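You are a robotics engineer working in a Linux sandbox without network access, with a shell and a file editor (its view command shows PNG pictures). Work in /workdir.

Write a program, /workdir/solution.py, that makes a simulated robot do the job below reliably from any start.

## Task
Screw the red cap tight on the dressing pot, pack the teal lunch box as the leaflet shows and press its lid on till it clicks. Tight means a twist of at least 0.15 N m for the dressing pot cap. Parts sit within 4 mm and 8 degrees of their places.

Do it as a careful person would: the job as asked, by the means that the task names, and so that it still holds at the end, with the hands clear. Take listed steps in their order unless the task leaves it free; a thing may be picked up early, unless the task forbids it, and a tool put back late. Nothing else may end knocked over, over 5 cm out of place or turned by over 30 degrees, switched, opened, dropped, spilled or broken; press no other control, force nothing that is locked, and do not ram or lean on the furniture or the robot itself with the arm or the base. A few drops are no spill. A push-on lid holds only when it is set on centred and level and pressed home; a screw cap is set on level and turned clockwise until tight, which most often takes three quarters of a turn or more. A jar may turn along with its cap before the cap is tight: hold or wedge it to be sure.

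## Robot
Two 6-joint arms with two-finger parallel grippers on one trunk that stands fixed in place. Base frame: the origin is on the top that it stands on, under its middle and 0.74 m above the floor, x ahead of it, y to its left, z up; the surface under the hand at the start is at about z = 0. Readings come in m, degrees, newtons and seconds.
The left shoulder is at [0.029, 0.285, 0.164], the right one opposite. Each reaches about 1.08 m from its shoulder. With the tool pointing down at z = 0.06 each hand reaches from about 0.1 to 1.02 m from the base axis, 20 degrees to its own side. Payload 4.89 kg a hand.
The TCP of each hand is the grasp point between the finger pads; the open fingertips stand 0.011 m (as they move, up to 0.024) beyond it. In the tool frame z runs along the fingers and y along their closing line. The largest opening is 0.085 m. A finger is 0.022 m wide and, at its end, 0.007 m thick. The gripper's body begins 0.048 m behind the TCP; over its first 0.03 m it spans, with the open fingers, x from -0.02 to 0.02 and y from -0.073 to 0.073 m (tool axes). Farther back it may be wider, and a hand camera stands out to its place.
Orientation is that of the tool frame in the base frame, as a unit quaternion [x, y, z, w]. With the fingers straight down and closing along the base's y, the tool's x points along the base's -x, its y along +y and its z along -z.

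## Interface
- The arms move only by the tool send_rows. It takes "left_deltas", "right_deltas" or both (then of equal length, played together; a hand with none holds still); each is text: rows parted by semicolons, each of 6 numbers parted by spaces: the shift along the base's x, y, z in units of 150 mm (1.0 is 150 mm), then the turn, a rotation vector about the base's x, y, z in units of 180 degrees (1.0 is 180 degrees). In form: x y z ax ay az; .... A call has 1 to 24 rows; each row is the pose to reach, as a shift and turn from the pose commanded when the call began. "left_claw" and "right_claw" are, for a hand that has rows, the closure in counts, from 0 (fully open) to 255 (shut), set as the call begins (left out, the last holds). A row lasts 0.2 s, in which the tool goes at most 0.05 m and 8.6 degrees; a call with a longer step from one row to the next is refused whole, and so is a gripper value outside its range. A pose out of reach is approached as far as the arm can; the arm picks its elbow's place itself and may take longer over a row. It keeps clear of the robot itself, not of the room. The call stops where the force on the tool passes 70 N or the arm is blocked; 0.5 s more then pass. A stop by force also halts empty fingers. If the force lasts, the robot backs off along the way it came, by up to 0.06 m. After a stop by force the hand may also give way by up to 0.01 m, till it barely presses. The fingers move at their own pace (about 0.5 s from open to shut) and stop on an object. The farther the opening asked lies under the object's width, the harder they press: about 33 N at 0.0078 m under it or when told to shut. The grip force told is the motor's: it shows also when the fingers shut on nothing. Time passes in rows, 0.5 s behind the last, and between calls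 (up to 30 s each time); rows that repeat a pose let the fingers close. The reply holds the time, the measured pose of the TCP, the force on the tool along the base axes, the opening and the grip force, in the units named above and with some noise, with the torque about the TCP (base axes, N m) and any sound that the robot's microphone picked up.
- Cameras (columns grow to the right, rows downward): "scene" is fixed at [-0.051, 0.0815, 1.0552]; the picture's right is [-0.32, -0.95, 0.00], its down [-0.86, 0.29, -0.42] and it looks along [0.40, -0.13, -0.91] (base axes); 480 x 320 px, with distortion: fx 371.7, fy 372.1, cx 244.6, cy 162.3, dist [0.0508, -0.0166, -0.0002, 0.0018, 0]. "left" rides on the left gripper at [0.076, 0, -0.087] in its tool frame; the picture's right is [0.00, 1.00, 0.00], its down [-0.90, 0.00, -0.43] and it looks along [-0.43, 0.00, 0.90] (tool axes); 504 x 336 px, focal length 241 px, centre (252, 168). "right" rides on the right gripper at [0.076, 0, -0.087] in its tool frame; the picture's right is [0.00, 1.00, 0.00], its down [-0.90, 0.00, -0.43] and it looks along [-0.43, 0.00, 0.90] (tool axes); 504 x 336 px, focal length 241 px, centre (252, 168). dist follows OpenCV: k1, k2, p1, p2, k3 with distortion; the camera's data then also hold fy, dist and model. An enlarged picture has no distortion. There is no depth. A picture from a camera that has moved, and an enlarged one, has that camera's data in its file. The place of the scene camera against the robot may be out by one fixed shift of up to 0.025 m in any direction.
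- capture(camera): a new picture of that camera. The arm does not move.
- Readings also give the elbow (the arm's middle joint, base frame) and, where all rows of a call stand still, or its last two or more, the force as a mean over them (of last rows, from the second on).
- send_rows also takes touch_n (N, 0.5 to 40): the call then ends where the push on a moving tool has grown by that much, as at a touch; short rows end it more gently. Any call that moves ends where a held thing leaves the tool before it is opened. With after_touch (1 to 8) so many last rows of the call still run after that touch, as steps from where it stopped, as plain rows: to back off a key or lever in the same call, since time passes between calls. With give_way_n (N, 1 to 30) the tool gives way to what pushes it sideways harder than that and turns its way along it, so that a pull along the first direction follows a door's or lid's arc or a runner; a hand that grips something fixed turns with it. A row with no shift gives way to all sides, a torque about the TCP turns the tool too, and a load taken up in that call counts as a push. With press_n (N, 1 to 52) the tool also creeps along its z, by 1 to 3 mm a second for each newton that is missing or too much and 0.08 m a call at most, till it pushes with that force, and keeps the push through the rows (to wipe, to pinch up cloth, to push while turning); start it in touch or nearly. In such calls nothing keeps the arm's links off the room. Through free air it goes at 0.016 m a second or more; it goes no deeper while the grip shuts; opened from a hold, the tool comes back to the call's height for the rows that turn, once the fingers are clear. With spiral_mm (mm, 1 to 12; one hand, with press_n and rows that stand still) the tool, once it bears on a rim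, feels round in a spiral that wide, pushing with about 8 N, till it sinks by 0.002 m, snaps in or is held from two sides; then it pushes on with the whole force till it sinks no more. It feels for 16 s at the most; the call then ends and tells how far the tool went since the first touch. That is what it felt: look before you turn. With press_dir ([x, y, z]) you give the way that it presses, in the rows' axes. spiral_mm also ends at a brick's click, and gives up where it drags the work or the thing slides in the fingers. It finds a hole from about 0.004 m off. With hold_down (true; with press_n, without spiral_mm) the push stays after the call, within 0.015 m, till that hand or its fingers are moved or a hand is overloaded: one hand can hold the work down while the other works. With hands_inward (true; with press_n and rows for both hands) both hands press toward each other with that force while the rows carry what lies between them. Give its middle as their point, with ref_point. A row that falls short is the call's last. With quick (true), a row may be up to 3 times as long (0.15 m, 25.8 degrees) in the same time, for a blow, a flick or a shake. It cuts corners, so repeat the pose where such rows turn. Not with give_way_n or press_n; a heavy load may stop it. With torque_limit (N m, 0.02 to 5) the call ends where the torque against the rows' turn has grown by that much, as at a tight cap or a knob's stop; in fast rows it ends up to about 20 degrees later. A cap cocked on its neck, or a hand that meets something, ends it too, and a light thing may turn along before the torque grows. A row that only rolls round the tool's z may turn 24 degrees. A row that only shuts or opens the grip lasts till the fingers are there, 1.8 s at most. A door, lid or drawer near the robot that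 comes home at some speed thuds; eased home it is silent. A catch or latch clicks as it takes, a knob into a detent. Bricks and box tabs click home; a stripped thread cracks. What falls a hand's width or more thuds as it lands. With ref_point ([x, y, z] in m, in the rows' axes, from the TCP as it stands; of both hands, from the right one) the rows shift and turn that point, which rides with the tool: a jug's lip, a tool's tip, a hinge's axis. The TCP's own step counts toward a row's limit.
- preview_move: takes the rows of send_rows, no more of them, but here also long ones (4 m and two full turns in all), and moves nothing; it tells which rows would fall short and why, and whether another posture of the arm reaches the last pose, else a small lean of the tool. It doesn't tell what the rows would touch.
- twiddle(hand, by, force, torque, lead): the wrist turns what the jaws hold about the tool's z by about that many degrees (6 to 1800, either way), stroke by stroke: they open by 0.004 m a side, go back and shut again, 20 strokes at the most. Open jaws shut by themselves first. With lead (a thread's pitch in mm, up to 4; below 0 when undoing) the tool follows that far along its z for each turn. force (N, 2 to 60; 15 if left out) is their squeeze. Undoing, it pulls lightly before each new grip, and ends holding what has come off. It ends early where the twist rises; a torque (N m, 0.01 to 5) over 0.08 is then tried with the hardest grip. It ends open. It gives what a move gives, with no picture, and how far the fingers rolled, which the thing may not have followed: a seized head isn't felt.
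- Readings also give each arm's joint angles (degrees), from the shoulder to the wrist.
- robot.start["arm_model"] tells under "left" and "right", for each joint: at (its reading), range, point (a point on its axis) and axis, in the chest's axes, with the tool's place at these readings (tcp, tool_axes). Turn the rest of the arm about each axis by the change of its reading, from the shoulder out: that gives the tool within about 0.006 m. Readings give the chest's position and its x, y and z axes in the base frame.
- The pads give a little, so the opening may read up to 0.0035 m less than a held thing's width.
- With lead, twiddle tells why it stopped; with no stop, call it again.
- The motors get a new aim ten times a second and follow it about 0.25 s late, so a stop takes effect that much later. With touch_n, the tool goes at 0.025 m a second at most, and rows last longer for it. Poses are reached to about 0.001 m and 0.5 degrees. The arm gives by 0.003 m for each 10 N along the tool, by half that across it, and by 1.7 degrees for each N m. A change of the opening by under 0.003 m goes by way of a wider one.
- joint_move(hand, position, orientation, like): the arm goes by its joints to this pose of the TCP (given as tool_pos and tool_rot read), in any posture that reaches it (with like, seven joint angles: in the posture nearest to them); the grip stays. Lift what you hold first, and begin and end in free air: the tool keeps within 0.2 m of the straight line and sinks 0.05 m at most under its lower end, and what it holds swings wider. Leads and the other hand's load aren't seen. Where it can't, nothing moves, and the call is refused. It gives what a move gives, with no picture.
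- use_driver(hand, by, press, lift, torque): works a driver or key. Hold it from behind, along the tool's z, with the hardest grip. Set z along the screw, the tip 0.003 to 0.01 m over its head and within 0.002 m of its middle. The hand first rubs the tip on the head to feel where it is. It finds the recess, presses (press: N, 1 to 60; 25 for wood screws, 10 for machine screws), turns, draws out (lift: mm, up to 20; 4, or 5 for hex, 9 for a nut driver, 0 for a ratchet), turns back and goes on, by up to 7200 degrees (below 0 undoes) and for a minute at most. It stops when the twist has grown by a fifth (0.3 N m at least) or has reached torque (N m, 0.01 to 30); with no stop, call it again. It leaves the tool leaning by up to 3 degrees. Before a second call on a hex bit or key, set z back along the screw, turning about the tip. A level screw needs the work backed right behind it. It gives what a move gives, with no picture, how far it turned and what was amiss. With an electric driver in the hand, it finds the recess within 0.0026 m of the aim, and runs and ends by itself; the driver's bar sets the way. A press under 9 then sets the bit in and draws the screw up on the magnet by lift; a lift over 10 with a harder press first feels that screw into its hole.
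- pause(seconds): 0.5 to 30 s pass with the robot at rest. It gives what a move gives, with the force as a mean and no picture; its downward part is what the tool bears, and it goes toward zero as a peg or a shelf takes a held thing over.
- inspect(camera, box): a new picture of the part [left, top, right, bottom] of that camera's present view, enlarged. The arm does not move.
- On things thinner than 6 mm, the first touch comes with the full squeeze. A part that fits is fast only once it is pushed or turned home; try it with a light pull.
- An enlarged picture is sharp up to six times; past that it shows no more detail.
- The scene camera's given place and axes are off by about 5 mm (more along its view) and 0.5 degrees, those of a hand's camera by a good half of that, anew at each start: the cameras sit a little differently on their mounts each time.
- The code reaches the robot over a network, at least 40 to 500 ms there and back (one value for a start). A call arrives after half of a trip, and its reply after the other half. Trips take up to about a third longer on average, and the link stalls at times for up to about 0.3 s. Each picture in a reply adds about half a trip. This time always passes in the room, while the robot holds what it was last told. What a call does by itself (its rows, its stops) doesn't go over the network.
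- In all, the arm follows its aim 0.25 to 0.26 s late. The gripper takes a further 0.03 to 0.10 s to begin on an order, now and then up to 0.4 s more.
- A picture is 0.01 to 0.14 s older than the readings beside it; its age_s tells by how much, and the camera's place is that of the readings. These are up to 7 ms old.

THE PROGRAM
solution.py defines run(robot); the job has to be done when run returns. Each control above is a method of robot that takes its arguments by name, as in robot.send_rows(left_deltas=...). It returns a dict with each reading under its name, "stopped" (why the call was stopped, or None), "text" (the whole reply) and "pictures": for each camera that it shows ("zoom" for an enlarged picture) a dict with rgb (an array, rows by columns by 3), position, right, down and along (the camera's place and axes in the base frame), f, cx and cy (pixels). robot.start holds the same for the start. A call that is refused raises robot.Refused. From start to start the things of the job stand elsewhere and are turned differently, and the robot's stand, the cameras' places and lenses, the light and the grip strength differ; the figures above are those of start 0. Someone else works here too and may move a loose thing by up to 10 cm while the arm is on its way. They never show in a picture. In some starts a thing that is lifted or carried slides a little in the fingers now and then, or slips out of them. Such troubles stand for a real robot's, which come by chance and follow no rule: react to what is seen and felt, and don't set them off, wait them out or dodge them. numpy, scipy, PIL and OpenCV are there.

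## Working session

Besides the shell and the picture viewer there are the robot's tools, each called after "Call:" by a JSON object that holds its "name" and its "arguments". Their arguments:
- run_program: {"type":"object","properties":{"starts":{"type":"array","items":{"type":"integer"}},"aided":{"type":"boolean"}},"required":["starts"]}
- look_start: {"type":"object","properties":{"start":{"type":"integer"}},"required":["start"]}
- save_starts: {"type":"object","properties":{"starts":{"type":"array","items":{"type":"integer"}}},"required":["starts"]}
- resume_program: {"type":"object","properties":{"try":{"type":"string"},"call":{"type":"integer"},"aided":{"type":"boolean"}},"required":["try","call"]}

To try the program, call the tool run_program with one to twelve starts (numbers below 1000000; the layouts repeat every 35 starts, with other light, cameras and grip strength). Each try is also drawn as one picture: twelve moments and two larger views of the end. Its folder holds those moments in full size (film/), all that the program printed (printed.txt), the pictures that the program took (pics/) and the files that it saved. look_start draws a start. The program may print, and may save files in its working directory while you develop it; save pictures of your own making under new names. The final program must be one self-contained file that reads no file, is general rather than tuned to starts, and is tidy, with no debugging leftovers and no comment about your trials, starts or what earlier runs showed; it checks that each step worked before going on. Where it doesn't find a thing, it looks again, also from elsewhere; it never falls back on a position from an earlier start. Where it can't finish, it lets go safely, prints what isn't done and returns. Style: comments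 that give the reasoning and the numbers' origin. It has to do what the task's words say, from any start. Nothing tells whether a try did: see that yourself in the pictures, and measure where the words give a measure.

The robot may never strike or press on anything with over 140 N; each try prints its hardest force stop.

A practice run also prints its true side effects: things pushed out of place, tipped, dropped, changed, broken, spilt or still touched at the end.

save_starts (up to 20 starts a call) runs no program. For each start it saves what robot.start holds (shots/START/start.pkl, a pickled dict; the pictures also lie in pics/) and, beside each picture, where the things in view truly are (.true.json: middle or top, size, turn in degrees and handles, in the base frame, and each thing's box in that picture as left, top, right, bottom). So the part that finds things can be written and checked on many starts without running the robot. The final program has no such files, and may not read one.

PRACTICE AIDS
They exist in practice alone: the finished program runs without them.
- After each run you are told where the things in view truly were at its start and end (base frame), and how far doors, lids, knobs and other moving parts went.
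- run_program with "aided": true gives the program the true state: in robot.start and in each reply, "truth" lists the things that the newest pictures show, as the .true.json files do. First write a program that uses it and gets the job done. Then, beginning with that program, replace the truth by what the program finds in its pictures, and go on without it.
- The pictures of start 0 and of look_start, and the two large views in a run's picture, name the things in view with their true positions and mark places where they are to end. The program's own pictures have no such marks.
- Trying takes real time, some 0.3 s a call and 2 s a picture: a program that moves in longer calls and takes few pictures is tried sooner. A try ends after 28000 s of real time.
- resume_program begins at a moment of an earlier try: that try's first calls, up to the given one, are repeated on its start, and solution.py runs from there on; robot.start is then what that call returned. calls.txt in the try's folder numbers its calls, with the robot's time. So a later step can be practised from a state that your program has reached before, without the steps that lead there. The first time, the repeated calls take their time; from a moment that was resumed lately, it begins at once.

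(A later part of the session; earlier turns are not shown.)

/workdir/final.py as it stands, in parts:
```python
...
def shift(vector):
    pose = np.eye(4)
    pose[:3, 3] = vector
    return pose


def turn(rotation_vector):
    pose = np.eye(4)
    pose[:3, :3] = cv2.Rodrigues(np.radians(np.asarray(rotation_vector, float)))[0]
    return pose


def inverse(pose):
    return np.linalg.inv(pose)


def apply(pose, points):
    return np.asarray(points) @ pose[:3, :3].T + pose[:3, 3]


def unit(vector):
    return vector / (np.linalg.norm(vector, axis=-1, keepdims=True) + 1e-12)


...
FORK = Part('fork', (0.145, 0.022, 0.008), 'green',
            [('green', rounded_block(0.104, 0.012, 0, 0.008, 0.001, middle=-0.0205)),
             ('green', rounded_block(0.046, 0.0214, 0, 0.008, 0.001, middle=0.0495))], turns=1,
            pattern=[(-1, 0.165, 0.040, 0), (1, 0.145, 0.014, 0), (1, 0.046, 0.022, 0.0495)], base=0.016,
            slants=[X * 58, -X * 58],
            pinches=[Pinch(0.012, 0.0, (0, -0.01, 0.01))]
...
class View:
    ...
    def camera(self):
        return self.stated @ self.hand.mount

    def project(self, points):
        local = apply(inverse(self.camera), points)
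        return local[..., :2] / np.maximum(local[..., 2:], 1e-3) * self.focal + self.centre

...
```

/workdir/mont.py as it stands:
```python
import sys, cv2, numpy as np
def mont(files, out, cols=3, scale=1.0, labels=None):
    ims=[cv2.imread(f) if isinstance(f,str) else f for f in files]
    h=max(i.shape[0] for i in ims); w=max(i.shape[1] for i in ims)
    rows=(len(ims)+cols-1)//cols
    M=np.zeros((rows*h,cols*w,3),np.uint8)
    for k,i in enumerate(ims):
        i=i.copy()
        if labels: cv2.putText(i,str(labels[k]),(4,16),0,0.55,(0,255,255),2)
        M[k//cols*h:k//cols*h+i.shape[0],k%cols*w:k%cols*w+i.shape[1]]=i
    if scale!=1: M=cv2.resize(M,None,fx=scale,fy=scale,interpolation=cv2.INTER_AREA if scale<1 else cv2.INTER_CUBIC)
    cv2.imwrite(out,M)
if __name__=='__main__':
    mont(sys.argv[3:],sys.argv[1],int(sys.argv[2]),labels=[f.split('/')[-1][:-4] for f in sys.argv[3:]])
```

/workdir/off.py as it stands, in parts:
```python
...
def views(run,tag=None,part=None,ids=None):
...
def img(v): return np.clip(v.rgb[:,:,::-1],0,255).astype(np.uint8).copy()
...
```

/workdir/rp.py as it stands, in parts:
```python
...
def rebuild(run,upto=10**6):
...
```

```bash
cd /workdir; export OMP_NUM_THREADS=1 OPENBLAS_NUM_THREADS=1; cat > t_fe2.py <<'E'
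from off import *
def crop(v,P):
    g=np.stack(np.meshgrid(np.arange(0.005,0.085,0.00016),np.arange(-0.02,0.02,0.00016),[0.004]),-1)[:,:,0]
    px=v.project(apply(P,g.reshape(-1,3))).reshape(g.shape[:2]+(2,)).astype(np.float32)
    return cv2.remap(v.raw,px[...,0],px[...,1],cv2.INTER_CUBIC)[:,:,::-1].copy()
ims=[];lab=[]
for run,ids in (('042_start232',[8,10,11]),('041_start232',[194,196,197]),('042_start232',[5,4,2]),('040_start232',[255,28,234])):
    for v in views(run,ids=ids):
        t=v.truth['lunch fork']; P=shift(t['centre'])@turn(Z*t['yaw'])@shift(-FORK.middle)
        d=apply(inverse(P),v.camera[:3,3])
        ims.append(crop(v,P)); lab.append(f"{v.id} tilt {t['tilt']} cam {d.round(2)}")
mont(ims,'v/m.png',3,labels=lab)
E
python t_fe2.py
```

```text
(no output)
```

View /workdir/v/m.png

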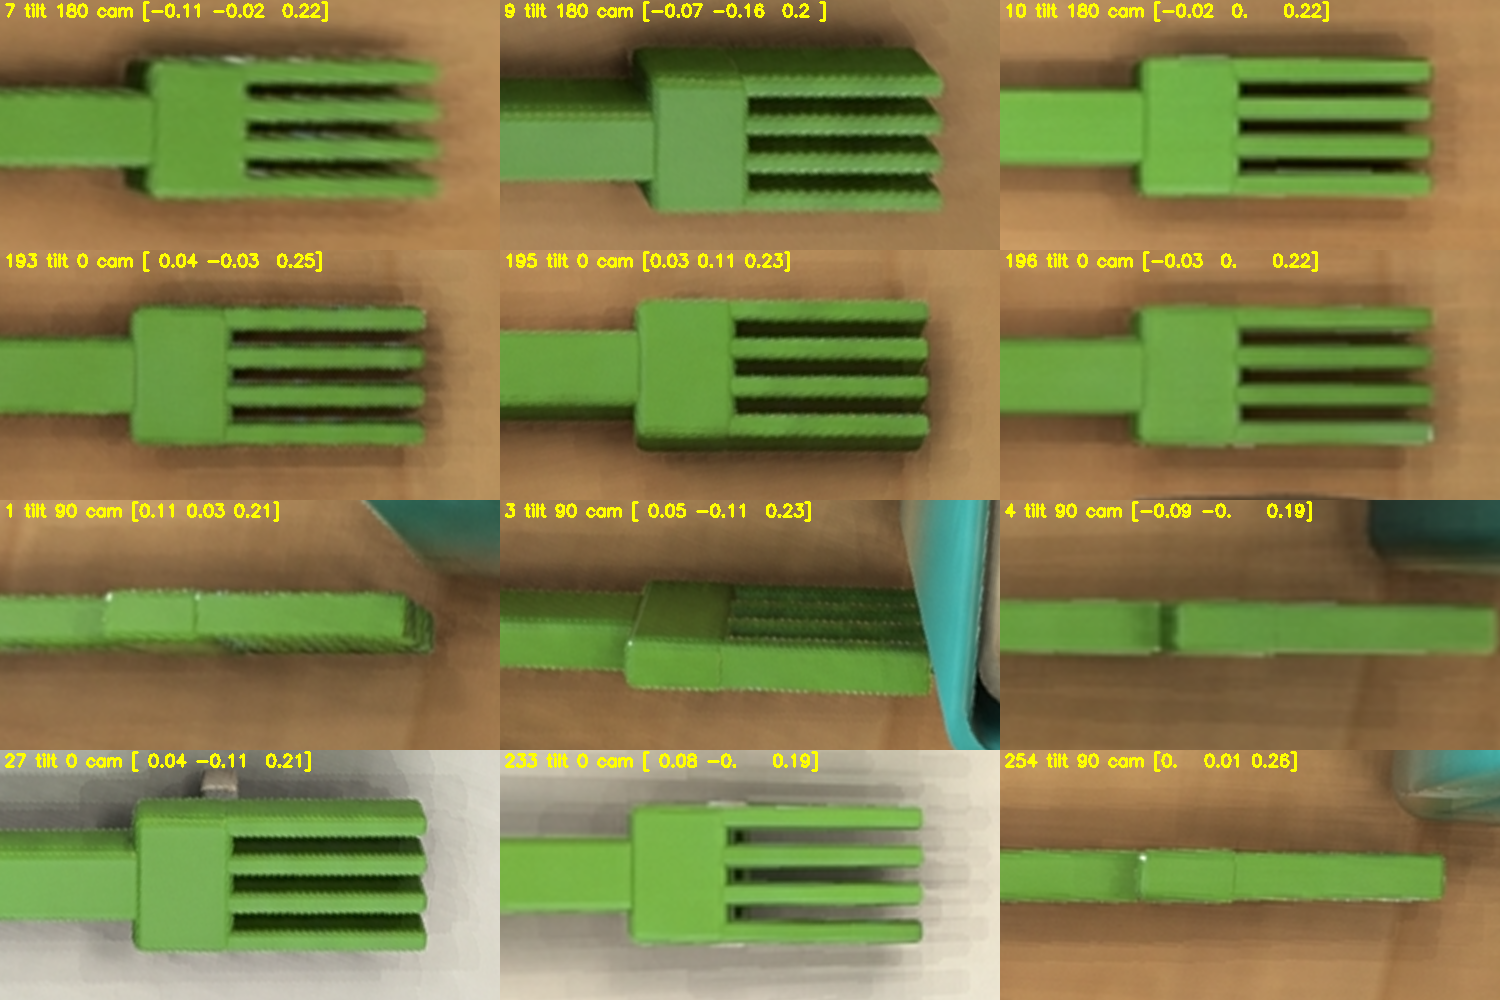

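```bash
cd /workdir; export OMP_NUM_THREADS=1 OPENBLAS_NUM_THREADS=1; sh mk.sh; cp final.py solution.py; cp -r src src_043; md5sum solution.py; awk 'length>120' solution.py; grep -n -i -E "open\(|pickle|truth|debug|trial|earlier run|start [0-9]|TODO|print\(" solution.py; sed -n 278,398p solution.py; cat src/35_spot.py; sed -n 1,45p src/40_body.py
```

```text
2207 final.py
1e2b8b6b00dbd5b41b7d674c40358f1e  solution.py
2192:            print(f'Setback: {trouble}.')
2194:            print(f'Setback: a measurement could not be used ({error!r}).')
2207:    print('Not done: ' + ', '.join(step[0] for step in steps) + '.' if steps else 'The lunch box is packed and shut.')
SIGHT = CAMERA[:3, :3] @ [0, -np.sin(np.radians(12)), np.cos(np.radians(12))]

# Each camera's colour cast is taken out by bringing the table's wood to this mix of red, green
# and blue.  Wood then has a hue of about 33 degrees and a saturation under 0.55.
WOOD = np.array([1.23, 1.0, 0.71], np.float32)
# colour: the least saturation at each of some hues.  Light from the wood pulls the hue of a shaded
# side toward the wood's own, and takes the saturation out of blue.
COLOURS = {'red': {-16: 0.42, 8: 0.42, 19: 0.64}, 'orange': {13: 0.58, 26: 0.58, 31: 0.63},
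           'yellow': {32: 0.76, 37: 0.66, 46: 0.55, 68: 0.55}, 'green': {70: 0.33, 126: 0.33},
           'teal': {147: 0.24, 185: 0.24, 200: 0.30}, 'blue': {203: 0.30, 212: 0.22, 240: 0.18}}


def ramp(values, middle, width):
    return np.clip((values - middle) / width + 0.5, 0, 1)


def colour_share(rgb, colour):
    """From 0 to 1: how surely each pixel has the colour."""
    if ' or ' in colour:
        return np.max([colour_share(rgb, one) for one in colour.split(' or ')], 0)
    if colour == 'handle':
        return 1 - colour_share(rgb, 'teal')
    hue, saturation, value = np.moveaxis(cv2.cvtColor(rgb, cv2.COLOR_RGB2HSV), -1, 0)
    if colour == 'bright':      # cream stands out most in blue; so would the box's walls, which do not count
        light = np.log(rgb[..., 2] + 10)
        return ramp((light - cv2.GaussianBlur(light, (0, 0), 6)) * (1 - colour_share(rgb, 'teal')), 0, 0.8)
    if colour == 'grey':        # here wood counts against it, and other colours may lie on top
        wood = ramp(14 - np.abs(hue - 32), 0, 4) * ramp(saturation, 0.31, 0.06)
        return (1 + ramp(-saturation, -0.28, 0.08) - wood) / 2
    hue, hues = (hue + 60) % 360 - 60, list(COLOURS[colour])
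    least = np.interp(hue, hues, list(COLOURS[colour].values())).astype(np.float32)
    if colour == 'yellow':      # in bright light its red and green are cut off, and it turns pale
        least -= 0.45 * ramp(hue, 48, 8) * ramp(value, 170, 60)
    return ramp(np.minimum(hue - hues[0], hues[-1] - hue), 0, 4) * ramp(saturation, least, 0.14) * ramp(value, 16, 12)


def wood_balance(rgb):
    """Gains for a camera, from a picture whose middle shows mostly table."""
    rgb = rgb[:, 110:-110].astype(np.float32)
    hue, saturation, value = np.moveaxis(cv2.cvtColor(rgb, cv2.COLOR_RGB2HSV), -1, 0)
    wood = rgb[(hue > 10) & (hue < 60) & (saturation > 0.25) & (value > 50) & (value < 250)]
    if len(wood) < 1000:
        raise Trouble('the table is not in view')
    return WOOD / np.median(wood / wood[:, 1:2], axis=0)


class View:
    """A picture of a hand camera, with the camera's pose and what may have been in its way."""

    def __init__(self, hand, picture=None):
        self.hand = hand
        self.stated = hand.pose @ CAMERA
        self.focal, self.centre = FOCAL_LENGTH, PICTURE_SIZE / 2
        if picture is None:
            return
        # The picture's axes have more digits than the tool's reading, but its position is a
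        # millimetre or two off, while the tool's is true.
        self.stated[:3, :3] = np.array([picture['right'], picture['down'], picture['along']]).T
        self.stated[:3, 3] = hand.pose[:3, 3] - (self.stated @ inverse(CAMERA))[:3, :3] @ -CAMERA[:3, 3]
        self.focal, self.centre = picture['f'], np.array([picture['cx'], picture['cy']]) - 0.5
        if hand.gains is None:
            hand.gains = wood_balance(picture['rgb'])
        self.rgb = cv2.GaussianBlur(picture['rgb'].astype(np.float32), (0, 0), 0.6) * hand.gains
        self.rgb = self.rgb.clip(0, 255 * hand.gains.min())      # what was cut off stays white
        links = np.vstack([MAST] + [arm_foot_balls(h.side) for h in (hand, hand.other)]
                          + [h.balls(h.pose[None], bare=True)[0] for h in (hand, hand.other)])
        self.links = links[np.linalg.norm(links[:, :3] - self.stated[:3, 3], axis=1) > links[:, 3] + 0.02]
        self.things = {part: pose for part, pose in hand.cell.table.poses.items() if part not in BOARDS}
        self.things.update({h.load: h.pose @ h.load_pose for h in (hand, hand.other) if h.load})

    @property
    def camera(self):
        return self.stated @ self.hand.mount

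    def project(self, points):
        local = apply(inverse(self.camera), points)
        return local[..., :2] / np.maximum(local[..., 2:], 1e-3) * self.focal + self.centre

    def pixel_size(self, points):
        return apply(inverse(self.camera), points)[..., 2] / self.focal

    def shows(self, points, border=3):
        """Whether points lie in the picture and not behind a part of the robot."""
        pixels = self.project(points)
        inside = ((pixels > border) & (pixels < PICTURE_SIZE - 1 - border)).all(-1)
        rays, links = points[inside] - self.camera[:3, 3], self.links[:, :3] - self.camera[:3, 3]
        length = np.linalg.norm(rays, axis=1, keepdims=True)
        along = np.clip((rays / length) @ links.T, 0, length)
        squares = (links ** 2).sum(1) - 2 * along * ((rays / length) @ links.T) + along ** 2
        inside[inside] = (squares > (self.links[:, 3] + 0.0015) ** 2).all(1)
        return inside

    def crosses(self, things, points, reach=1.0, margin=0.0):
        """Whether the lines of sight to points, lengthened by a factor, pass through known things."""
        crossed = np.zeros(len(points), bool)
        for part in things:
            to_part = inverse(self.things[part])
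            eye = apply(to_part, self.camera[:3, 3])
            bounds = ((part.blocks + [[-margin], [margin]])[:, :, None] - eye) / (apply(to_part, points) - eye + 1e-12)
            enter, leave = bounds.min(1).max(-1), bounds.max(1).min(-1)
            crossed |= ((enter < leave) & (enter < reach) & (leave > 0)).any(0)
        return crossed

    def sample(self, pixels, image=None):
        pixels = pixels.clip(-10, 1000).astype(np.float32)
        return cv2.remap(self.rgb if image is None else image, pixels[..., 0], pixels[..., 1],
                         cv2.INTER_LINEAR, borderMode=cv2.BORDER_REPLICATE)


def outline_points(view, part, pose):
    """For each piece: its colour, points on its outline (part frame) and the outward directions."""
    hulls = []
    for _, points in part.pieces:
        pixels = view.project(apply(pose, points))
        order = cv2.convexHull(pixels.astype(np.float32), returnPoints=False)[:, 0]
        hulls.append((points[order], pixels[order]))
    for (colour, _), (points, pixels) in zip(part.pieces, hulls):
        sides = np.roll(pixels, -1, 0) - pixels
        ends = np.append(0, np.cumsum(np.linalg.norm(sides, axis=1)))
        spots = np.linspace(0, ends[-1], int(np.clip(ends[-1] / 4, 16, 120)), endpoint=False)
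        side = np.searchsorted(ends, spots, side='right') - 1


# ---------------------------------------------------------------------------------------------
# Spotting things in wide pictures

GRID = 0.0025       # the step of the maps of the table that are searched
WHOLE_TABLE = ([0.32, 0.0], [0.36, 0.70])       # middle and half sizes, from the mast to the window


def colour_map(views, colour, points, covers):
    """The colour's share at a level grid of points; its mean share where no view shows them."""
    total, count = np.zeros(points.shape[:2], np.float32), np.zeros(points.shape[:2], np.float32)
    coarse = points[2::4, 2::4].reshape(-1, 3)
    for view in views:
        shown = view.shows(coarse) & ~view.crosses(view.things.keys() & covers, coarse, np.inf, 0.01)
        shown = np.kron(shown.reshape(len(points) // 4, -1), np.ones((4, 4), np.float32))
        total += shown * view.sample(view.project(points), colour_share(view.rgb, colour))
        count += shown
    return (total - count * total.sum() / max(count.sum(), 1)) / np.maximum(count, 1)


def spot(part, views, area=WHOLE_TABLE, yaws=None, rise=0.0):
    """Where, with its middle in an area (middle, half sizes), the part's pattern best matches the
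    views: three times (score up to 1, level pose).  It is looked for a rise above its usual base."""
    reach = int(max(np.hypot(length + 2 * abs(x), width) for _, length, width, x in part.pattern) / 2 / GRID) + 1
    counts = (np.array(area[1]) / GRID + reach).astype(int) // 2 * 2 + 2
    height = part.base + rise + part.pattern_height
    grid = np.stack(np.meshgrid(*[np.arange(-n, n) * GRID for n in counts], indexing='ij'), -1)
    # The leaflet has pictures of all the parts, and the box and its lid are of one colour.
    lid_on_box = LID in views[0].things and views[0].things[LID][2, 3] > 0.03
    covers = ({LEAFLET, BOX, LID} if part.colour == 'teal' and not lid_on_box else {LEAFLET}) - {part}
    shares = colour_map(views, part.colour, np.insert(grid + area[0], 2, height, axis=2), covers)
    if yaws is None:
        yaws = np.arange(0, 360 / part.turns, 6 if part.size[0] > 0.1 else 15) if part.turns else [0]
    offsets = np.stack(np.meshgrid(*[np.arange(-reach, reach + 1) * GRID] * 2, indexing='ij'), -1)
    scores = []
    for yaw in yaws:
        local = offsets @ turn(Z * yaw)[:2, :2]
        weights = np.zeros(local.shape[:2])
        for weight, length, width, x in part.pattern:
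            inside = ramp((np.array([length, width]) / 2 - np.abs(local - [x, 0])).min(-1), 0, GRID)
            weights += inside * (weight - weights)
        weights /= np.where(weights > 0, weights.clip(0).sum(), (-weights).clip(0).sum())
        scores.append(cv2.filter2D(shares, -1, weights, borderType=cv2.BORDER_CONSTANT))
    best, turned = np.max(scores, 0), np.argmax(scores, 0)
    best[(np.abs(grid) > area[1]).any(-1)] = -1
    found = []
    for _ in range(3):
        cell = np.unravel_index(best.argmax(), best.shape)
        found.append((best[cell], shift([*(grid[cell] + area[0]), part.base + rise]) @ turn(Z * yaws[turned[cell]])))
        best[np.linalg.norm(grid - grid[cell], axis=-1) < 0.05] = -1
    return found


def blot_middle(view, part, point):
    """The middle of the coloured blot that a tall part makes round a point, at that point's height."""
    rows, columns = np.indices(view.rgb.shape[:2])
    column, row = view.project(point)
    near = np.hypot(columns - column, rows - row) < 1.6 * part.radius / view.pixel_size(point)
    mask = near & (colour_share(view.rgb, part.colour) > 0.5)
    labels, count = ndimage.label(ndimage.binary_dilation(ndimage.binary_opening(mask), iterations=2))
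    if not count:
        return point
    blot = np.argwhere(labels == 1 + np.bincount(labels.ravel())[1:].argmax())[:, ::-1]
    moments = cv2.moments(cv2.convexHull(blot.astype(np.int32)))
    pixel = np.array([moments['m10'], moments['m01']]) / moments['m00']
    ray = view.camera[:3, :3] @ np.append((pixel - view.centre) / view.focal, 1)
    return view.camera[:3, 3] + ray * (point[2] - view.camera[2, 3]) / ray[2]


def meeting_point(views, points):
    """The point nearest to the lines of sight from each view through its point."""
    eyes = [view.camera[:3, 3] for view in views]
    across = [np.eye(3) - np.outer(unit(point - eye), unit(point - eye)) for point, eye in zip(points, eyes)]
    return np.linalg.solve(sum(across), sum(plane @ eye for plane, eye in zip(across, eyes)))


# ---------------------------------------------------------------------------------------------
# The robot's body: joint angles for a tool pose, and balls that fill its links

# Link sizes from robot.start["arm_model"].  The left arm is the mirror image of the right one.
ARM_FOOT = np.array([0.06, -0.42, 0.0])
SHOULDER_HEIGHT, UPPER_ARM, FOREARM, WRIST_LINK, WRIST_TO_TCP = 0.164, 0.425, 0.392, 0.100, 0.242
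UPPER_ARM_OFFSET, FOREARM_OFFSET, WRIST_OFFSET = 0.138, 0.007, 0.134
# The joints' ranges, less a few degrees; joint 5 also keeps off its singular ends, and the
# elbow off the stretched arm.
JOINT_LOW = np.array([-165, -90, 14, -60, 20, -170])
JOINT_HIGH = np.array([165, 107, 160, 268, 160, 170])
MIRROR = {'right': np.array([1.0, 1.0, 1.0]), 'left': np.array([1.0, -1.0, 1.0])}
FULL_OPENING = 0.085


def chain(start, end, radius, count):
    """Balls (x, y, z, radius) in a row; the ends may be arrays of points."""
    start, end = np.broadcast_arrays(np.asarray(start, float), np.asarray(end, float))
    share = np.linspace(0, 1, count)[:, None]
    centres = start[..., None, :] * (1 - share) + end[..., None, :] * share
    return np.concatenate([centres, np.full(centres.shape[:-1] + (1,), radius)], -1)


# The camera mast between the arms (foot, bracket, pole, head), triangulated from scene pictures.
MAST = np.vstack([chain([0, 0, 0.02], [0, 0, 0.07], 0.052, 2),
                  chain([0.05, 0, 0.11], [-0.1, 0, 0.11], 0.032, 6),
                  chain([0, 0, 0.12], [-0.167, 0, 0.77], 0.022, 22),
                  chain([-0.15, -0.04, 0.87], [-0.15, 0.04, 0.87], 0.08, 2)])


def arm_foot_balls(side):
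    foot = ARM_FOOT * MIRROR[side]
    return np.vstack([chain(foot, foot, 0.078, 1), chain(foot + Z * 0.05, foot + Z * 0.18, 0.064, 4)])


def fingertip(opening):
    """How far the fingertips stand beyond the TCP.  Each finger swings on a 57.5 mm link, which
    gives the stated 11 mm when open and 24 mm when nearly shut."""
    return 0.011 - 0.044 + np.sqrt(0.0575 ** 2 - (opening / 2 - 0.0057) ** 2)


# The gripper's body and its camera in the tool frame, from the stated sizes.
PALM = np.vstack([chain([0, 0, -0.14], [0, 0, -0.09], 0.041, 3), chain([0.05, 0, -0.105], [0.08, 0, -0.1], 0.028, 2)])
```

Call:
{"name": "run_program", "arguments": {"starts": [350,351,352,353,354,355,356,357,358,359,360,361]}}

```text
start 350: the program ran to its end; ended at 668 s after 418 calls; force stops 0; side effects: none; picture: runs/043_start350/film.png
truly, at the start (base frame, m): teal lunch box middle [0.278, 0.027, 0.033], turned -94.0 degrees; ice brick middle [0.169, 0.275, 0.015], turned 69.0 degrees; salad tub middle [0.454, 0.272, 0.026], turned 2.0 degrees; chickpea tub middle [0.218, -0.131, 0.034], turned 109.0 degrees; dressing pot middle [0.128, -0.235, 0.021], turned -86.0 degrees; lunch fork middle [0.282, 0.25, 0.02], turned -90.0 degrees; lunch box lid middle [0.37, -0.367, 0.024], turned 177.0 degrees; lunch box leaflet middle [0.559, -0.015, 0.133], turned -93.0 degrees; grey lunch box board middle [0.306, -0.265, 0.004], turned -90.0 degrees; white lunch box board middle [0.306, 0.25, 0.008], turned -90.0 degrees
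truly, at the end (base frame, m): teal lunch box middle [0.279, 0.027, 0.033], turned -94.0 degrees; salad tub middle [0.267, 0.058, 0.04], turned 86.0 degrees; chickpea tub middle [0.234, -0.036, 0.032], turned -95.0 degrees; dressing pot middle [0.285, -0.041, 0.032], turned -36.0 degrees; lunch fork middle [0.33, 0.023, 0.05], turned -94.0 degrees; dressing pot cap middle [0.285, -0.041, 0.058], turned -51.0 degrees; lunch box lid middle [0.279, 0.027, 0.074], turned 86.0 degrees; white lunch box board middle [0.306, 0.25, 0.008], turned -90.0 degrees; lunch box leaflet middle [0.559, -0.015, 0.133], turned -93.0 degrees; grey lunch box board middle [0.306, -0.265, 0.004], turned -90.0 degrees
Setback: the fingers shut to 0 mm instead of 44 mm.
The lunch box is packed and shut.

start 351: the program ran to its end; ended at 751 s after 534 calls; force stops 0; side effects: none; picture: runs/043_start351/film.png
truly, at the start (base frame, m): teal lunch box middle [0.204, 0.092, 0.033], turned -174.0 degrees; ice brick middle [0.381, 0.203, 0.012], turned -132.0 degrees; salad tub middle [0.448, 0.412, 0.028], turned -124.0 degrees; chickpea tub middle [0.299, -0.03, 0.033], turned -8.0 degrees; dressing pot middle [0.154, -0.031, 0.028], turned -141.0 degrees; lunch fork middle [0.333, 0.353, 0.02], turned -89.0 degrees; dressing pot cap middle [0.236, -0.163, 0.015], turned -105.0 degrees; lunch box lid middle [0.428, -0.242, 0.025], turned 94.0 degrees; lunch box leaflet middle [0.606, 0.1, 0.133], turned -90.0 degrees; grey lunch box board middle [0.356, -0.165, 0.004], turned -90.0 degrees
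truly, at the end (base frame, m): teal lunch box middle [0.204, 0.092, 0.033], turned -174.0 degrees; salad tub middle [0.234, 0.11, 0.04], turned -173.0 degrees; chickpea tub middle [0.134, 0.124, 0.032], turned 6.0 degrees; dressing pot middle [0.139, 0.074, 0.032], turned 19.0 degrees; lunch fork middle [0.209, 0.042, 0.05], turned -174.0 degrees; dressing pot cap middle [0.139, 0.074, 0.058], turned -11.0 degrees; lunch box lid middle [0.204, 0.092, 0.074], turned 7.0 degrees; grey lunch box board middle [0.356, -0.165, 0.004], turned -90.0 degrees; white lunch box board middle [0.357, 0.353, 0.008], turned -89.0 degrees; lunch box leaflet middle [0.606, 0.1, 0.133], turned -90.0 degrees
Setback: the chickpea tub slipped out of the fingers.
Setback: the box is not where it was.
Setback: the lid slipped out of the fingers.
The lunch box is packed and shut.

start 352: the program ran to its end; ended at 665 s after 395 calls; force stops 0; side effects: none; picture: runs/043_start352/film.png
truly, at the start (base frame, m): teal lunch box middle [0.372, 0.114, 0.033], turned -87.0 degrees; ice brick middle [0.21, 0.325, 0.014], turned -179.0 degrees; salad tub middle [0.463, 0.438, 0.028], turned -179.0 degrees; chickpea tub middle [0.195, 0.053, 0.028], turned 59.0 degrees; dressing pot middle [0.208, -0.237, 0.032], turned 171.0 degrees; lunch fork middle [0.33, 0.363, 0.02], turned -89.0 degrees; dressing pot cap middle [0.21, -0.08, 0.012], turned 180.0 degrees; lunch box lid middle [0.384, -0.123, 0.026], turned 87.0 degrees; lunch box leaflet middle [0.606, 0.082, 0.133], turned -88.0 degrees; white lunch box board middle [0.354, 0.364, 0.008], turned -89.0 degrees; grey lunch box board middle [0.356, -0.165, 0.004], turned -90.0 degrees
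truly, at the end (base frame, m): teal lunch box middle [0.372, 0.115, 0.033], turned -86.0 degrees; salad tub middle [0.356, 0.146, 0.04], turned -87.0 degrees; chickpea tub middle [0.336, 0.046, 0.032], turned -86.0 degrees; dressing pot middle [0.388, 0.049, 0.032], turned 38.0 degrees; lunch fork middle [0.424, 0.117, 0.05], turned -86.0 degrees; dressing pot cap middle [0.388, 0.049, 0.058], turned 46.0 degrees; lunch box lid middle [0.372, 0.115, 0.074], turned -87.0 degrees; grey lunch box board middle [0.356, -0.165, 0.004], turned -90.0 degrees; lunch box leaflet middle [0.606, 0.082, 0.133], turned -88.0 degrees; white lunch box board middle [0.354, 0.364, 0.008], turned -89.0 degrees
The lunch box is packed and shut.

start 353: the program ran to its end; ended at 859 s after 459 calls; force stops 0; side effects: none; picture: runs/043_start353/film.png
truly, at the start (base frame, m): teal lunch box middle [0.189, 0.054, 0.033], turned 175.0 degrees; ice brick middle [0.053, 0.219, 0.008], turned -104.0 degrees; salad tub middle [0.401, 0.348, 0.028], turned -9.0 degrees; chickpea tub middle [0.059, -0.295, 0.028], turned 7.0 degrees; lunch fork middle [0.286, 0.316, 0.02], turned -90.0 degrees; dressing pot cap middle [0.1, -0.072, 0.007], turned -86.0 degrees; lunch box lid middle [0.35, -0.228, 0.026], turned -92.0 degrees; white lunch box board middle [0.31, 0.316, 0.008], turned -90.0 degrees; lunch box leaflet middle [0.567, 0.029, 0.133], turned -90.0 degrees; grey lunch box board middle [0.31, -0.227, 0.004], turned -92.0 degrees
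truly, at the end (base frame, m): teal lunch box middle [0.189, 0.054, 0.033], turned 175.0 degrees; ice brick middle [0.053, 0.219, 0.008], turned -104.0 degrees; salad tub middle [0.401, 0.348, 0.028], turned -9.0 degrees; chickpea tub middle [0.059, -0.295, 0.028], turned 7.0 degrees; dressing pot middle [0.134, -0.156, 0.028], turned -34.0 degrees; lunch fork middle [0.286, 0.316, 0.02], turned -90.0 degrees; dressing pot cap middle [0.044, -0.037, 0.007], turned -88.0 degrees; lunch box lid middle [0.35, -0.228, 0.026], turned -92.0 degrees; grey lunch box board middle [0.31, -0.227, 0.004], turned -92.0 degrees; white lunch box board middle [0.31, 0.316, 0.008], turned -90.0 degrees
Setback: the fingers shut to 0 mm instead of 44 mm.
Setback: no hand can reach the cap.
Setback: no hand can reach the cap.
Setback: no hand can reach the cap.
Setback: no hand can reach the cap.
Setback: no hand can reach the cap.
Setback: no hand can reach the cap.
Setback: no hand can reach the cap.
Setback: no hand can reach the cap.
Setback: no hand can reach the cap.
Setback: no hand can reach the cap.
Setback: no hand can reach the cap.
Not done: screw the cap tight, pack the ice brick, pack the salad tub, pack the capped dressing pot, pack the chickpea tub, pack the fork, check the packing, press the lid on.

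start 354: the program ran to its end; ended at 718 s after 402 calls; force stops 0; side effects: none; picture: runs/043_start354/film.png
truly, at the start (base frame, m): teal lunch box middle [0.183, -0.012, 0.033], turned -9.0 degrees; ice brick middle [0.096, 0.162, 0.008], turned 12.0 degrees; salad tub middle [0.381, 0.145, 0.028], turned 96.0 degrees; chickpea tub middle [0.408, -0.044, 0.028], turned -118.0 degrees; dressing pot middle [0.006, -0.256, 0.028], turned 148.0 degrees; lunch fork middle [0.282, 0.2, 0.02], turned -90.0 degrees; dressing pot cap middle [0.228, -0.338, 0.015], turned 63.0 degrees; lunch box lid middle [0.344, -0.337, 0.026], turned -91.0 degrees; lunch box leaflet middle [0.573, -0.072, 0.133], turned -90.0 degrees; grey lunch box board middle [0.304, -0.336, 0.004], turned -91.0 degrees
truly, at the end (base frame, m): teal lunch box middle [0.184, -0.011, 0.033], turned -9.0 degrees; salad tub middle [0.149, -0.02, 0.04], turned 171.0 degrees; chickpea tub middle [0.244, -0.06, 0.032], turned -9.0 degrees; dressing pot middle [0.251, -0.009, 0.032], turned 143.0 degrees; lunch fork middle [0.191, 0.039, 0.05], turned -8.0 degrees; dressing pot cap middle [0.251, -0.009, 0.058], turned 55.0 degrees; lunch box lid middle [0.184, -0.011, 0.074], turned 172.0 degrees; white lunch box board middle [0.306, 0.2, 0.008], turned -90.0 degrees; lunch box leaflet middle [0.573, -0.072, 0.133], turned -90.0 degrees; grey lunch box board middle [0.304, -0.336, 0.004], turned -91.0 degrees
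The lunch box is packed and shut.

start 355: the program ran to its end; ended at 746 s after 399 calls; force stops 0; side effects: none; picture: runs/043_start355/film.png
truly, at the start (base frame, m): teal lunch box middle [0.352, 0.004, 0.033], turned 16.0 degrees; ice brick middle [0.231, 0.183, 0.016], turned -70.0 degrees; salad tub middle [0.417, 0.349, 0.028], turned 158.0 degrees; chickpea tub middle [0.109, 0.02, 0.028], turned 20.0 degrees; dressing pot middle [0.164, -0.157, 0.028], turned -27.0 degrees; lunch fork middle [0.306, 0.251, 0.02], turned -89.0 degrees; lunch box lid middle [0.367, -0.249, 0.026], turned -108.0 degrees; lunch box leaflet middle [0.607, 0.012, 0.133], turned -88.0 degrees; grey lunch box board middle [0.356, -0.269, 0.004], turned -89.0 degrees; white lunch box board middle [0.33, 0.251, 0.008], turned -89.0 degrees
truly, at the end (base frame, m): teal lunch box middle [0.353, 0.003, 0.033], turned 17.0 degrees; salad tub middle [0.328, -0.02, 0.04], turned 17.0 degrees; chickpea tub middle [0.428, -0.017, 0.032], turned -164.0 degrees; dressing pot middle [0.414, 0.034, 0.032], turned -163.0 degrees; lunch fork middle [0.339, 0.053, 0.05], turned 17.0 degrees; dressing pot cap middle [0.414, 0.034, 0.058], turned 97.0 degrees; lunch box lid middle [0.353, 0.003, 0.074], turned 17.0 degrees; lunch box leaflet middle [0.607, 0.012, 0.133], turned -88.0 degrees; grey lunch box board middle [0.356, -0.269, 0.004], turned -89.0 degrees; white lunch box board middle [0.33, 0.251, 0.008], turned -89.0 degrees
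The lunch box is packed and shut.

start 356: the program ran to its end; ended at 584 s after 377 calls; force stops 0; side effects: none; picture: runs/043_start356/film.png
truly, at the start (base frame, m): teal lunch box middle [0.344, 0.002, 0.033], turned -87.0 degrees; ice brick middle [0.231, 0.185, 0.016], turned -69.0 degrees; salad tub middle [0.438, 0.327, 0.028], turned -172.0 degrees; chickpea tub middle [0.175, 0.03, 0.028], turned 32.0 degrees; dressing pot middle [0.211, -0.279, 0.033], turned 143.0 degrees; lunch fork middle [0.332, 0.269, 0.02], turned -85.0 degrees; dressing pot cap middle [0.242, -0.37, 0.015], turned 158.0 degrees; lunch box lid middle [0.418, -0.342, 0.026], turned 83.0 degrees; lunch box leaflet middle [0.606, 0.0, 0.133], turned -90.0 degrees; white lunch box board middle [0.356, 0.271, 0.008], turned -85.0 degrees; grey lunch box board middle [0.356, -0.265, 0.004], turned -90.0 degrees
truly, at the end (base frame, m): teal lunch box middle [0.346, 0.003, 0.033], turned -87.0 degrees; salad tub middle [0.33, 0.033, 0.04], turned -87.0 degrees; chickpea tub middle [0.31, -0.066, 0.032], turned -87.0 degrees; dressing pot middle [0.361, -0.063, 0.032], turned 86.0 degrees; lunch fork middle [0.398, 0.006, 0.05], turned -87.0 degrees; dressing pot cap middle [0.361, -0.063, 0.058], turned -25.0 degrees; lunch box lid middle [0.346, 0.003, 0.074], turned 93.0 degrees; lunch box leaflet middle [0.606, 0.0, 0.133], turned -90.0 degrees; grey lunch box board middle [0.356, -0.265, 0.004], turned -90.0 degrees; white lunch box board middle [0.356, 0.271, 0.008], turned -85.0 degrees
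The lunch box is packed and shut.

start 357: the program ran to its end; ended at 884 s after 500 calls; force stops 0; side effects: none; picture: runs/043_start357/film.png
truly, at the start (base frame, m): teal lunch box middle [0.28, -0.067, 0.033], turned -87.0 degrees; ice brick middle [0.11, 0.086, 0.014], turned 172.0 degrees; salad tub middle [0.396, 0.216, 0.027], turned -69.0 degrees; dressing pot middle [0.244, -0.287, 0.036], turned 41.0 degrees; lunch fork middle [0.233, 0.168, 0.02], turned -91.0 degrees; dressing pot cap middle [0.036, -0.19, 0.007], turned 29.0 degrees; lunch box lid middle [0.404, -0.331, 0.026], turned 82.0 degrees; lunch box leaflet middle [0.609, -0.062, 0.133], turned -90.0 degrees; grey lunch box board middle [0.356, -0.365, 0.004], turned -90.0 degrees
truly, at the end (base frame, m): teal lunch box middle [0.28, -0.068, 0.033], turned -87.0 degrees; salad tub middle [0.263, -0.036, 0.04], turned -87.0 degrees; chickpea tub middle [0.245, -0.137, 0.032], turned -87.0 degrees; dressing pot middle [0.296, -0.133, 0.032], turned -26.0 degrees; lunch fork middle [0.332, -0.065, 0.05], turned -87.0 degrees; dressing pot cap middle [0.296, -0.133, 0.058], turned 15.0 degrees; lunch box lid middle [0.28, -0.068, 0.074], turned -87.0 degrees; grey lunch box board middle [0.356, -0.365, 0.004], turned -90.0 degrees; white lunch box board middle [0.257, 0.167, 0.008], turned -91.0 degrees; lunch box leaflet middle [0.609, -0.062, 0.133], turned -90.0 degrees
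Setback: the chickpea tub slipped out of the fingers.
The lunch box is packed and shut.

start 358: the program ran to its end; ended at 810 s after 424 calls; force stops 0; side effects: none; picture: runs/043_start358/film.png
truly, at the start (base frame, m): teal lunch box middle [0.217, 0.039, 0.033], turned -179.0 degrees; ice brick middle [0.216, 0.336, 0.015], turned 110.0 degrees; salad tub middle [0.456, 0.34, 0.028], turned -169.0 degrees; chickpea tub middle [0.401, -0.044, 0.028], turned 50.0 degrees; lunch fork middle [0.332, 0.25, 0.02], turned -90.0 degrees; dressing pot cap middle [0.204, -0.293, 0.012], turned 11.0 degrees; lunch box lid middle [0.388, -0.302, 0.026], turned -92.0 degrees; lunch box leaflet middle [0.6, -0.04, 0.133], turned -89.0 degrees; grey lunch box board middle [0.348, -0.301, 0.004], turned -92.0 degrees; white lunch box board middle [0.356, 0.25, 0.008], turned -90.0 degrees
truly, at the end (base frame, m): teal lunch box middle [0.218, 0.039, 0.033], turned -179.0 degrees; salad tub middle [0.247, 0.054, 0.04], turned 2.0 degrees; chickpea tub middle [0.15, 0.077, 0.032], turned -178.0 degrees; dressing pot middle [0.152, 0.026, 0.032], turned -155.0 degrees; lunch fork middle [0.219, -0.012, 0.05], turned -179.0 degrees; dressing pot cap middle [0.152, 0.026, 0.058], turned 131.0 degrees; lunch box lid middle [0.218, 0.039, 0.074], turned 1.0 degrees; white lunch box board middle [0.356, 0.25, 0.008], turned -90.0 degrees; lunch box leaflet middle [0.6, -0.04, 0.133], turned -89.0 degrees; grey lunch box board middle [0.348, -0.301, 0.004], turned -92.0 degrees
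The lunch box is packed and shut.

start 359: the program ran to its end; ended at 776 s after 456 calls; force stops 0; side effects: none; picture: runs/043_start359/film.png
truly, at the start (base frame, m): teal lunch box middle [0.215, -0.08, 0.033], turned -107.0 degrees; ice brick middle [0.314, 0.118, 0.016], turned -24.0 degrees; salad tub middle [0.356, 0.24, 0.028], turned 176.0 degrees; chickpea tub middle [0.418, -0.109, 0.028], turned -179.0 degrees; dressing pot middle [0.457, -0.228, 0.033], turned -51.0 degrees; lunch fork middle [0.242, 0.194, 0.02], turned -102.0 degrees; dressing pot cap middle [0.103, -0.27, 0.007], turned -104.0 degrees; lunch box lid middle [0.412, -0.466, 0.026], turned 82.0 degrees; lunch box leaflet middle [0.605, -0.048, 0.133], turned -91.0 degrees; white lunch box board middle [0.265, 0.189, 0.008], turned -102.0 degrees; grey lunch box board middle [0.355, -0.36, 0.004], turned -92.0 degrees
truly, at the end (base frame, m): teal lunch box middle [0.215, -0.081, 0.033], turned -107.0 degrees; salad tub middle [0.21, -0.044, 0.04], turned 72.0 degrees; chickpea tub middle [0.158, -0.131, 0.032], turned -107.0 degrees; dressing pot middle [0.205, -0.148, 0.032], turned 3.0 degrees; lunch fork middle [0.264, -0.096, 0.05], turned -108.0 degrees; dressing pot cap middle [0.205, -0.148, 0.058], turned -135.0 degrees; lunch box lid middle [0.215, -0.081, 0.074], turned -107.0 degrees; white lunch box board middle [0.265, 0.189, 0.008], turned -102.0 degrees; lunch box leaflet middle [0.605, -0.048, 0.133], turned -91.0 degrees; grey lunch box board middle [0.355, -0.36, 0.004], turned -92.0 degrees
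The lunch box is packed and shut.

start 360: the program ran to its end; ended at 594 s after 389 calls; force stops 0; side effects: none; picture: runs/043_start360/film.png
truly, at the start (base frame, m): teal lunch box middle [0.37, 0.07, 0.033], turned -13.0 degrees; ice brick middle [0.161, 0.244, 0.013], turned 41.0 degrees; salad tub middle [0.42, 0.365, 0.028], turned 94.0 degrees; chickpea tub middle [0.138, 0.095, 0.028], turned 124.0 degrees; dressing pot middle [0.128, -0.253, 0.028], turned 22.0 degrees; lunch fork middle [0.306, 0.299, 0.02], turned -100.0 degrees; dressing pot cap middle [0.225, -0.35, 0.007], turned 61.0 degrees; lunch box lid middle [0.371, -0.206, 0.026], turned 176.0 degrees; lunch box leaflet middle [0.609, 0.045, 0.133], turned -89.0 degrees; white lunch box board middle [0.329, 0.295, 0.008], turned -100.0 degrees; grey lunch box board middle [0.356, -0.165, 0.004], turned -90.0 degrees
truly, at the end (base frame, m): teal lunch box middle [0.371, 0.071, 0.033], turned -13.0 degrees; salad tub middle [0.336, 0.064, 0.04], turned -13.0 degrees; chickpea tub middle [0.428, 0.016, 0.032], turned -13.0 degrees; dressing pot middle [0.439, 0.068, 0.032], turned -177.0 degrees; lunch fork middle [0.382, 0.122, 0.05], turned -13.0 degrees; dressing pot cap middle [0.439, 0.068, 0.058], turned -155.0 degrees; lunch box lid middle [0.371, 0.071, 0.074], turned 167.0 degrees; grey lunch box board middle [0.356, -0.165, 0.004], turned -90.0 degrees; lunch box leaflet middle [0.609, 0.045, 0.133], turned -89.0 degrees; white lunch box board middle [0.329, 0.295, 0.008], turned -100.0 degrees
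The lunch box is packed and shut.

start 361: the program ran to its end; ended at 751 s after 423 calls; force stops 0; side effects: none; picture: runs/043_start361/film.png
truly, at the start (base frame, m): teal lunch box middle [0.378, -0.007, 0.033], turned 59.0 degrees; ice brick middle [0.113, 0.184, 0.012], turned -125.0 degrees; salad tub middle [0.419, 0.301, 0.028], turned 19.0 degrees; chickpea tub middle [0.129, -0.257, 0.028], turned 119.0 degrees; dressing pot middle [0.258, -0.431, 0.021], turned -2.0 degrees; lunch fork middle [0.273, 0.266, 0.02], turned -96.0 degrees; dressing pot cap middle [0.223, -0.158, 0.012], turned -167.0 degrees; lunch box lid middle [0.396, -0.265, 0.026], turned -90.0 degrees; lunch box leaflet middle [0.62, -0.023, 0.133], turned -90.0 degrees; grey lunch box board middle [0.356, -0.265, 0.004], turned -90.0 degrees; white lunch box board middle [0.297, 0.263, 0.008], turned -96.0 degrees
truly, at the end (base frame, m): teal lunch box middle [0.378, -0.007, 0.033], turned 59.0 degrees; salad tub middle [0.373, -0.041, 0.04], turned 58.0 degrees; chickpea tub middle [0.448, 0.03, 0.032], turned -121.0 degrees; dressing pot middle [0.403, 0.056, 0.032], turned -119.0 degrees; lunch fork middle [0.334, 0.02, 0.05], turned 59.0 degrees; dressing pot cap middle [0.403, 0.056, 0.058], turned 136.0 degrees; lunch box lid middle [0.378, -0.007, 0.074], turned 59.0 degrees; lunch box leaflet middle [0.62, -0.023, 0.133], turned -90.0 degrees; grey lunch box board middle [0.356, -0.265, 0.004], turned -90.0 degrees; white lunch box board middle [0.297, 0.263, 0.008], turned -96.0 degrees
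The lunch box is packed and shut.
```

```bash
cd /workdir; ls runs/043_start353/pics | grep png | sed -n 36,70p | tr '\n' ' '; cat rp.py; ls runs/043_start353/film; head -150 runs/043_start353/calls.txt | tail -50 | tr '\n' ';'
```

```text
072_right.png 073_zoom.png 076_right.png 077_zoom.png 079_right.png 080_zoom.png 083_right.png 084_zoom.png 086_right.png 087_zoom.png 090_right.png 091_zoom.png 093_right.png 094_zoom.png 097_right.png 098_zoom.png 100_right.png 101_zoom.png 106_zoom.png 121_right.png 122_zoom.png 124_right.png 125_zoom.png 128_right.png 129_zoom.png 131_right.png 132_zoom.png 135_right.png 136_zoom.png 138_right.png 139_zoom.png 141_left.png 142_zoom.png 145_left.png 146_zoom.png # views rebuilt from a plain run's pics folder
from off import *
import json,os
def rebuild(run,upto=10**6):
    F=[f for f in sorted(glob.glob(f'runs/{run}/pics/*.png')) if 0<int(os.path.basename(f)[:3])<=upto]
    c=Fake(); c.reading={}; c.table=Table(); c.hands={s:Hand(c,s) for s in('left','right')}; V={}; s='right'
    for k,y in(('left',.9),('right',-.9)): setpose(c,k,pointing_down([.3,y,.4],0),0.085)
    for f in F:
        p=json.load(open(f[:-3]+'json')); p['rgb']=cv2.imread(f)[:,:,::-1].copy(); s='left' if 'left' in f else 'right' if 'right' in f else s
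        T=np.eye(4); T[:3,:3]=np.array([p['right'],p['down'],p['along']]).T; T[:3,3]=p['position']; setpose(c,s,T@inverse(CAMERA),0.085)
        setpose(c,c.hands[s].other.side,pointing_down([.3,-.9*MIRROR[s][1]*-1,.4],0),0.085)
        n=int(os.path.basename(f)[:3]); v=V[n]=View(c.hands[s],p); v.raw=p['rgb']; v.side=s; v.n=n; v.zoom='zoom' in f
    return c,V
00_0s.png
01_34s.png
02_75s.png
03_108s.png
04_139s.png
05_202s.png
06_259s.png
07_371s.png
08_462s.png
09_578s.png
10_797s.png
11_859s.png
101 160.6 s capture;102 161.0 s inspect;103 163.7 s send_rows;104 164.0 s capture;105 164.3 s inspect;106 166.8 s send_rows;107 167.1 s capture;108 167.4 s inspect;109 170.7 s send_rows;110 170.9 s capture;111 171.3 s inspect;112 176.8 s send_rows;113 177.1 s capture;114 177.7 s inspect;115 180.9 s send_rows;116 181.1 s capture;117 181.7 s inspect;118 185.1 s send_rows;119 185.3 s capture;120 185.8 s inspect;121 189.0 s send_rows;122 189.2 s capture;123 189.8 s inspect;124 194.6 s send_rows;125 197.7 s send_rows;126 197.9 s capture;127 198.4 s inspect;128 202.2 s send_rows;129 202.5 s capture;130 202.9 s inspect;131 204.8 s send_rows;132 205.0 s capture;133 205.6 s inspect;134 209.0 s send_rows;135 209.4 s capture;136 209.9 s inspect;137 215.2 s send_rows;138 215.5 s capture;139 215.9 s inspect;140 219.6 s send_rows;141 219.8 s capture;142 220.2 s inspect;143 229.4 s send_rows;144 229.6 s capture;145 230.1 s inspect;146 234.4 s send_rows;147 234.8 s capture;148 235.2 s inspect;149 239.6 s send_rows;150 239.9 s capture;
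```

View /workdir/runs/043_start353/film.png

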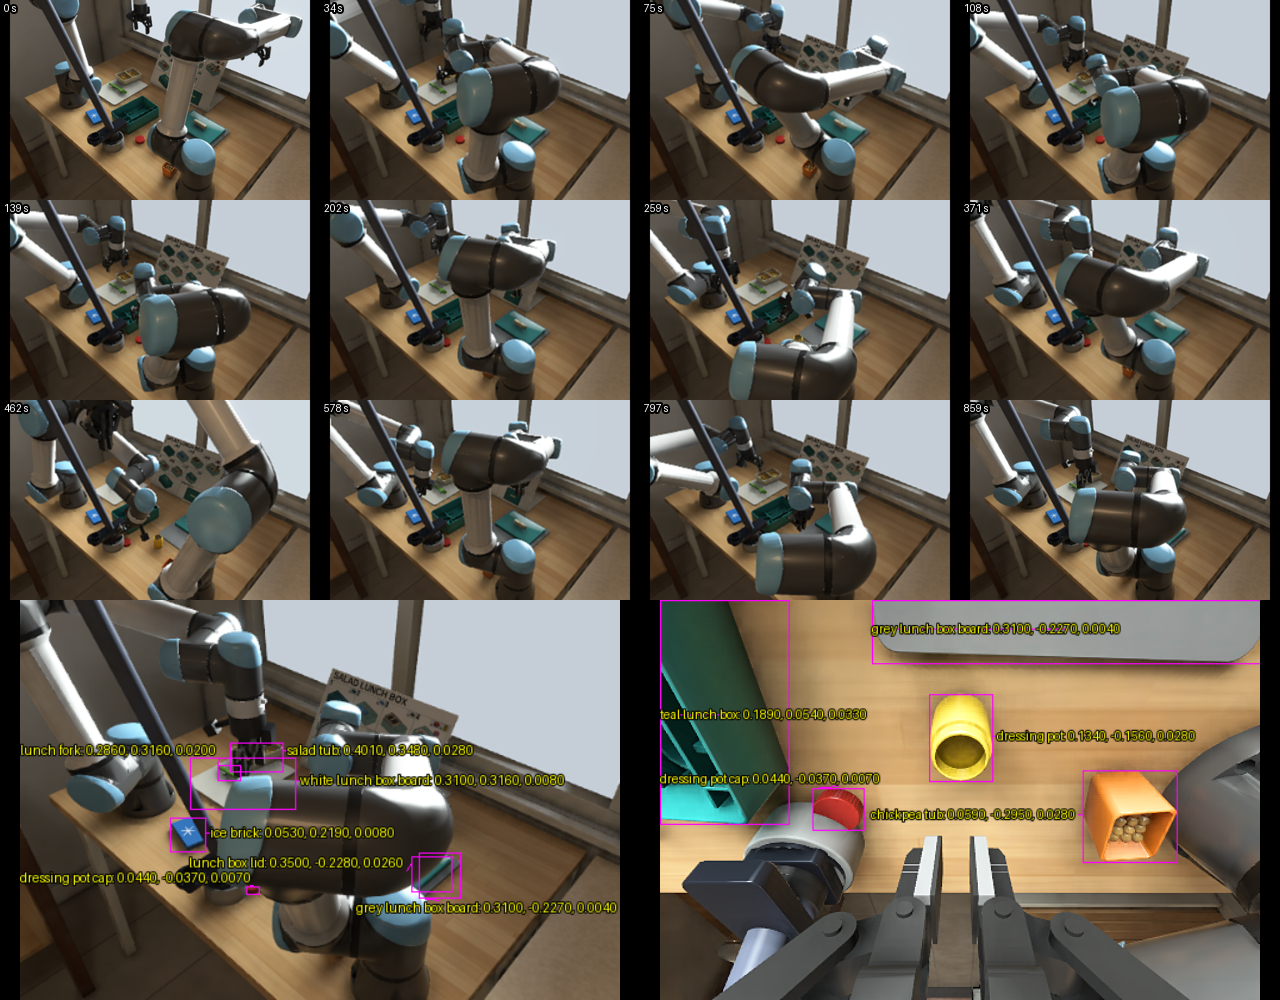

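```bash
cd /workdir; export OMP_NUM_THREADS=1 OPENBLAS_NUM_THREADS=1; cat > t_353.py <<'E'
from rp import *
c,V=rebuild('043_start353')
cap=np.array([0.044,-0.037,0.007]); ims=[];lab=[]
for n,v in V.items():
    px=v.project(cap)
    if n>125 and not v.zoom and (abs(px-[252,130])<[60,60]).all() and np.linalg.norm(v.camera[:3,3]-cap)<0.3:
        d=unit(v.camera[:3,3]-cap)
        if any(np.linalg.norm(d-e)<0.2 for e in lab): continue
        up=4; im=cv2.resize(img(v),None,fx=up,fy=up,interpolation=cv2.INTER_CUBIC)
        for z,col in((0,(0,255,0)),(0.03,(255,0,255))):
            for a in range(0,360,8):
                p=(v.project(apply(turn(Z*a),[0.052,0,z]))+.5)*up; cv2.circle(im,(int(p[0]),int(p[1])),1,col,-1)
        x,y=(px*up).astype(int); ims.append(im[max(0,y-230):y+230,x-250:x+250]); lab.append(d)
mont(ims[:6],'v/m.png',3,labels=[l.round(2) for l in lab])
E
python t_353.py; grep -n -i "mast" -r e[0-9]*.py t_self*.py | cut -c1-160 | head
```

```text
e2.py:10:        kind=rng.choice(['in','down','mast'],p=[.45,.35,.2])
e2.py:14:        if kind=='mast':
t_self.py:16:G={'foot':arm_foot_balls('right'),'sh':up[:,:3],'upper':up[:,3:13],'mast':MAST,'fore':lo[:,:8],'w1':lo[:,8:12],'w2':lo[:,12:16],'w3':lo[:,16:],'bod
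t_self.py:17:pairs=[(a,b) for a in('w1','w2','w3','body','cam','fing') for b in('foot','sh','upper','mast') if (a,b)!=('w1','upper')]+[(a,'fore') for a in('body
t_self2.py:7:P=np.array([r[2] for r in R if 'body' in r[1]]); ang,ok,up,lo=solve_arm('right',P); g=ball_gap(up,MAST)*1000
```

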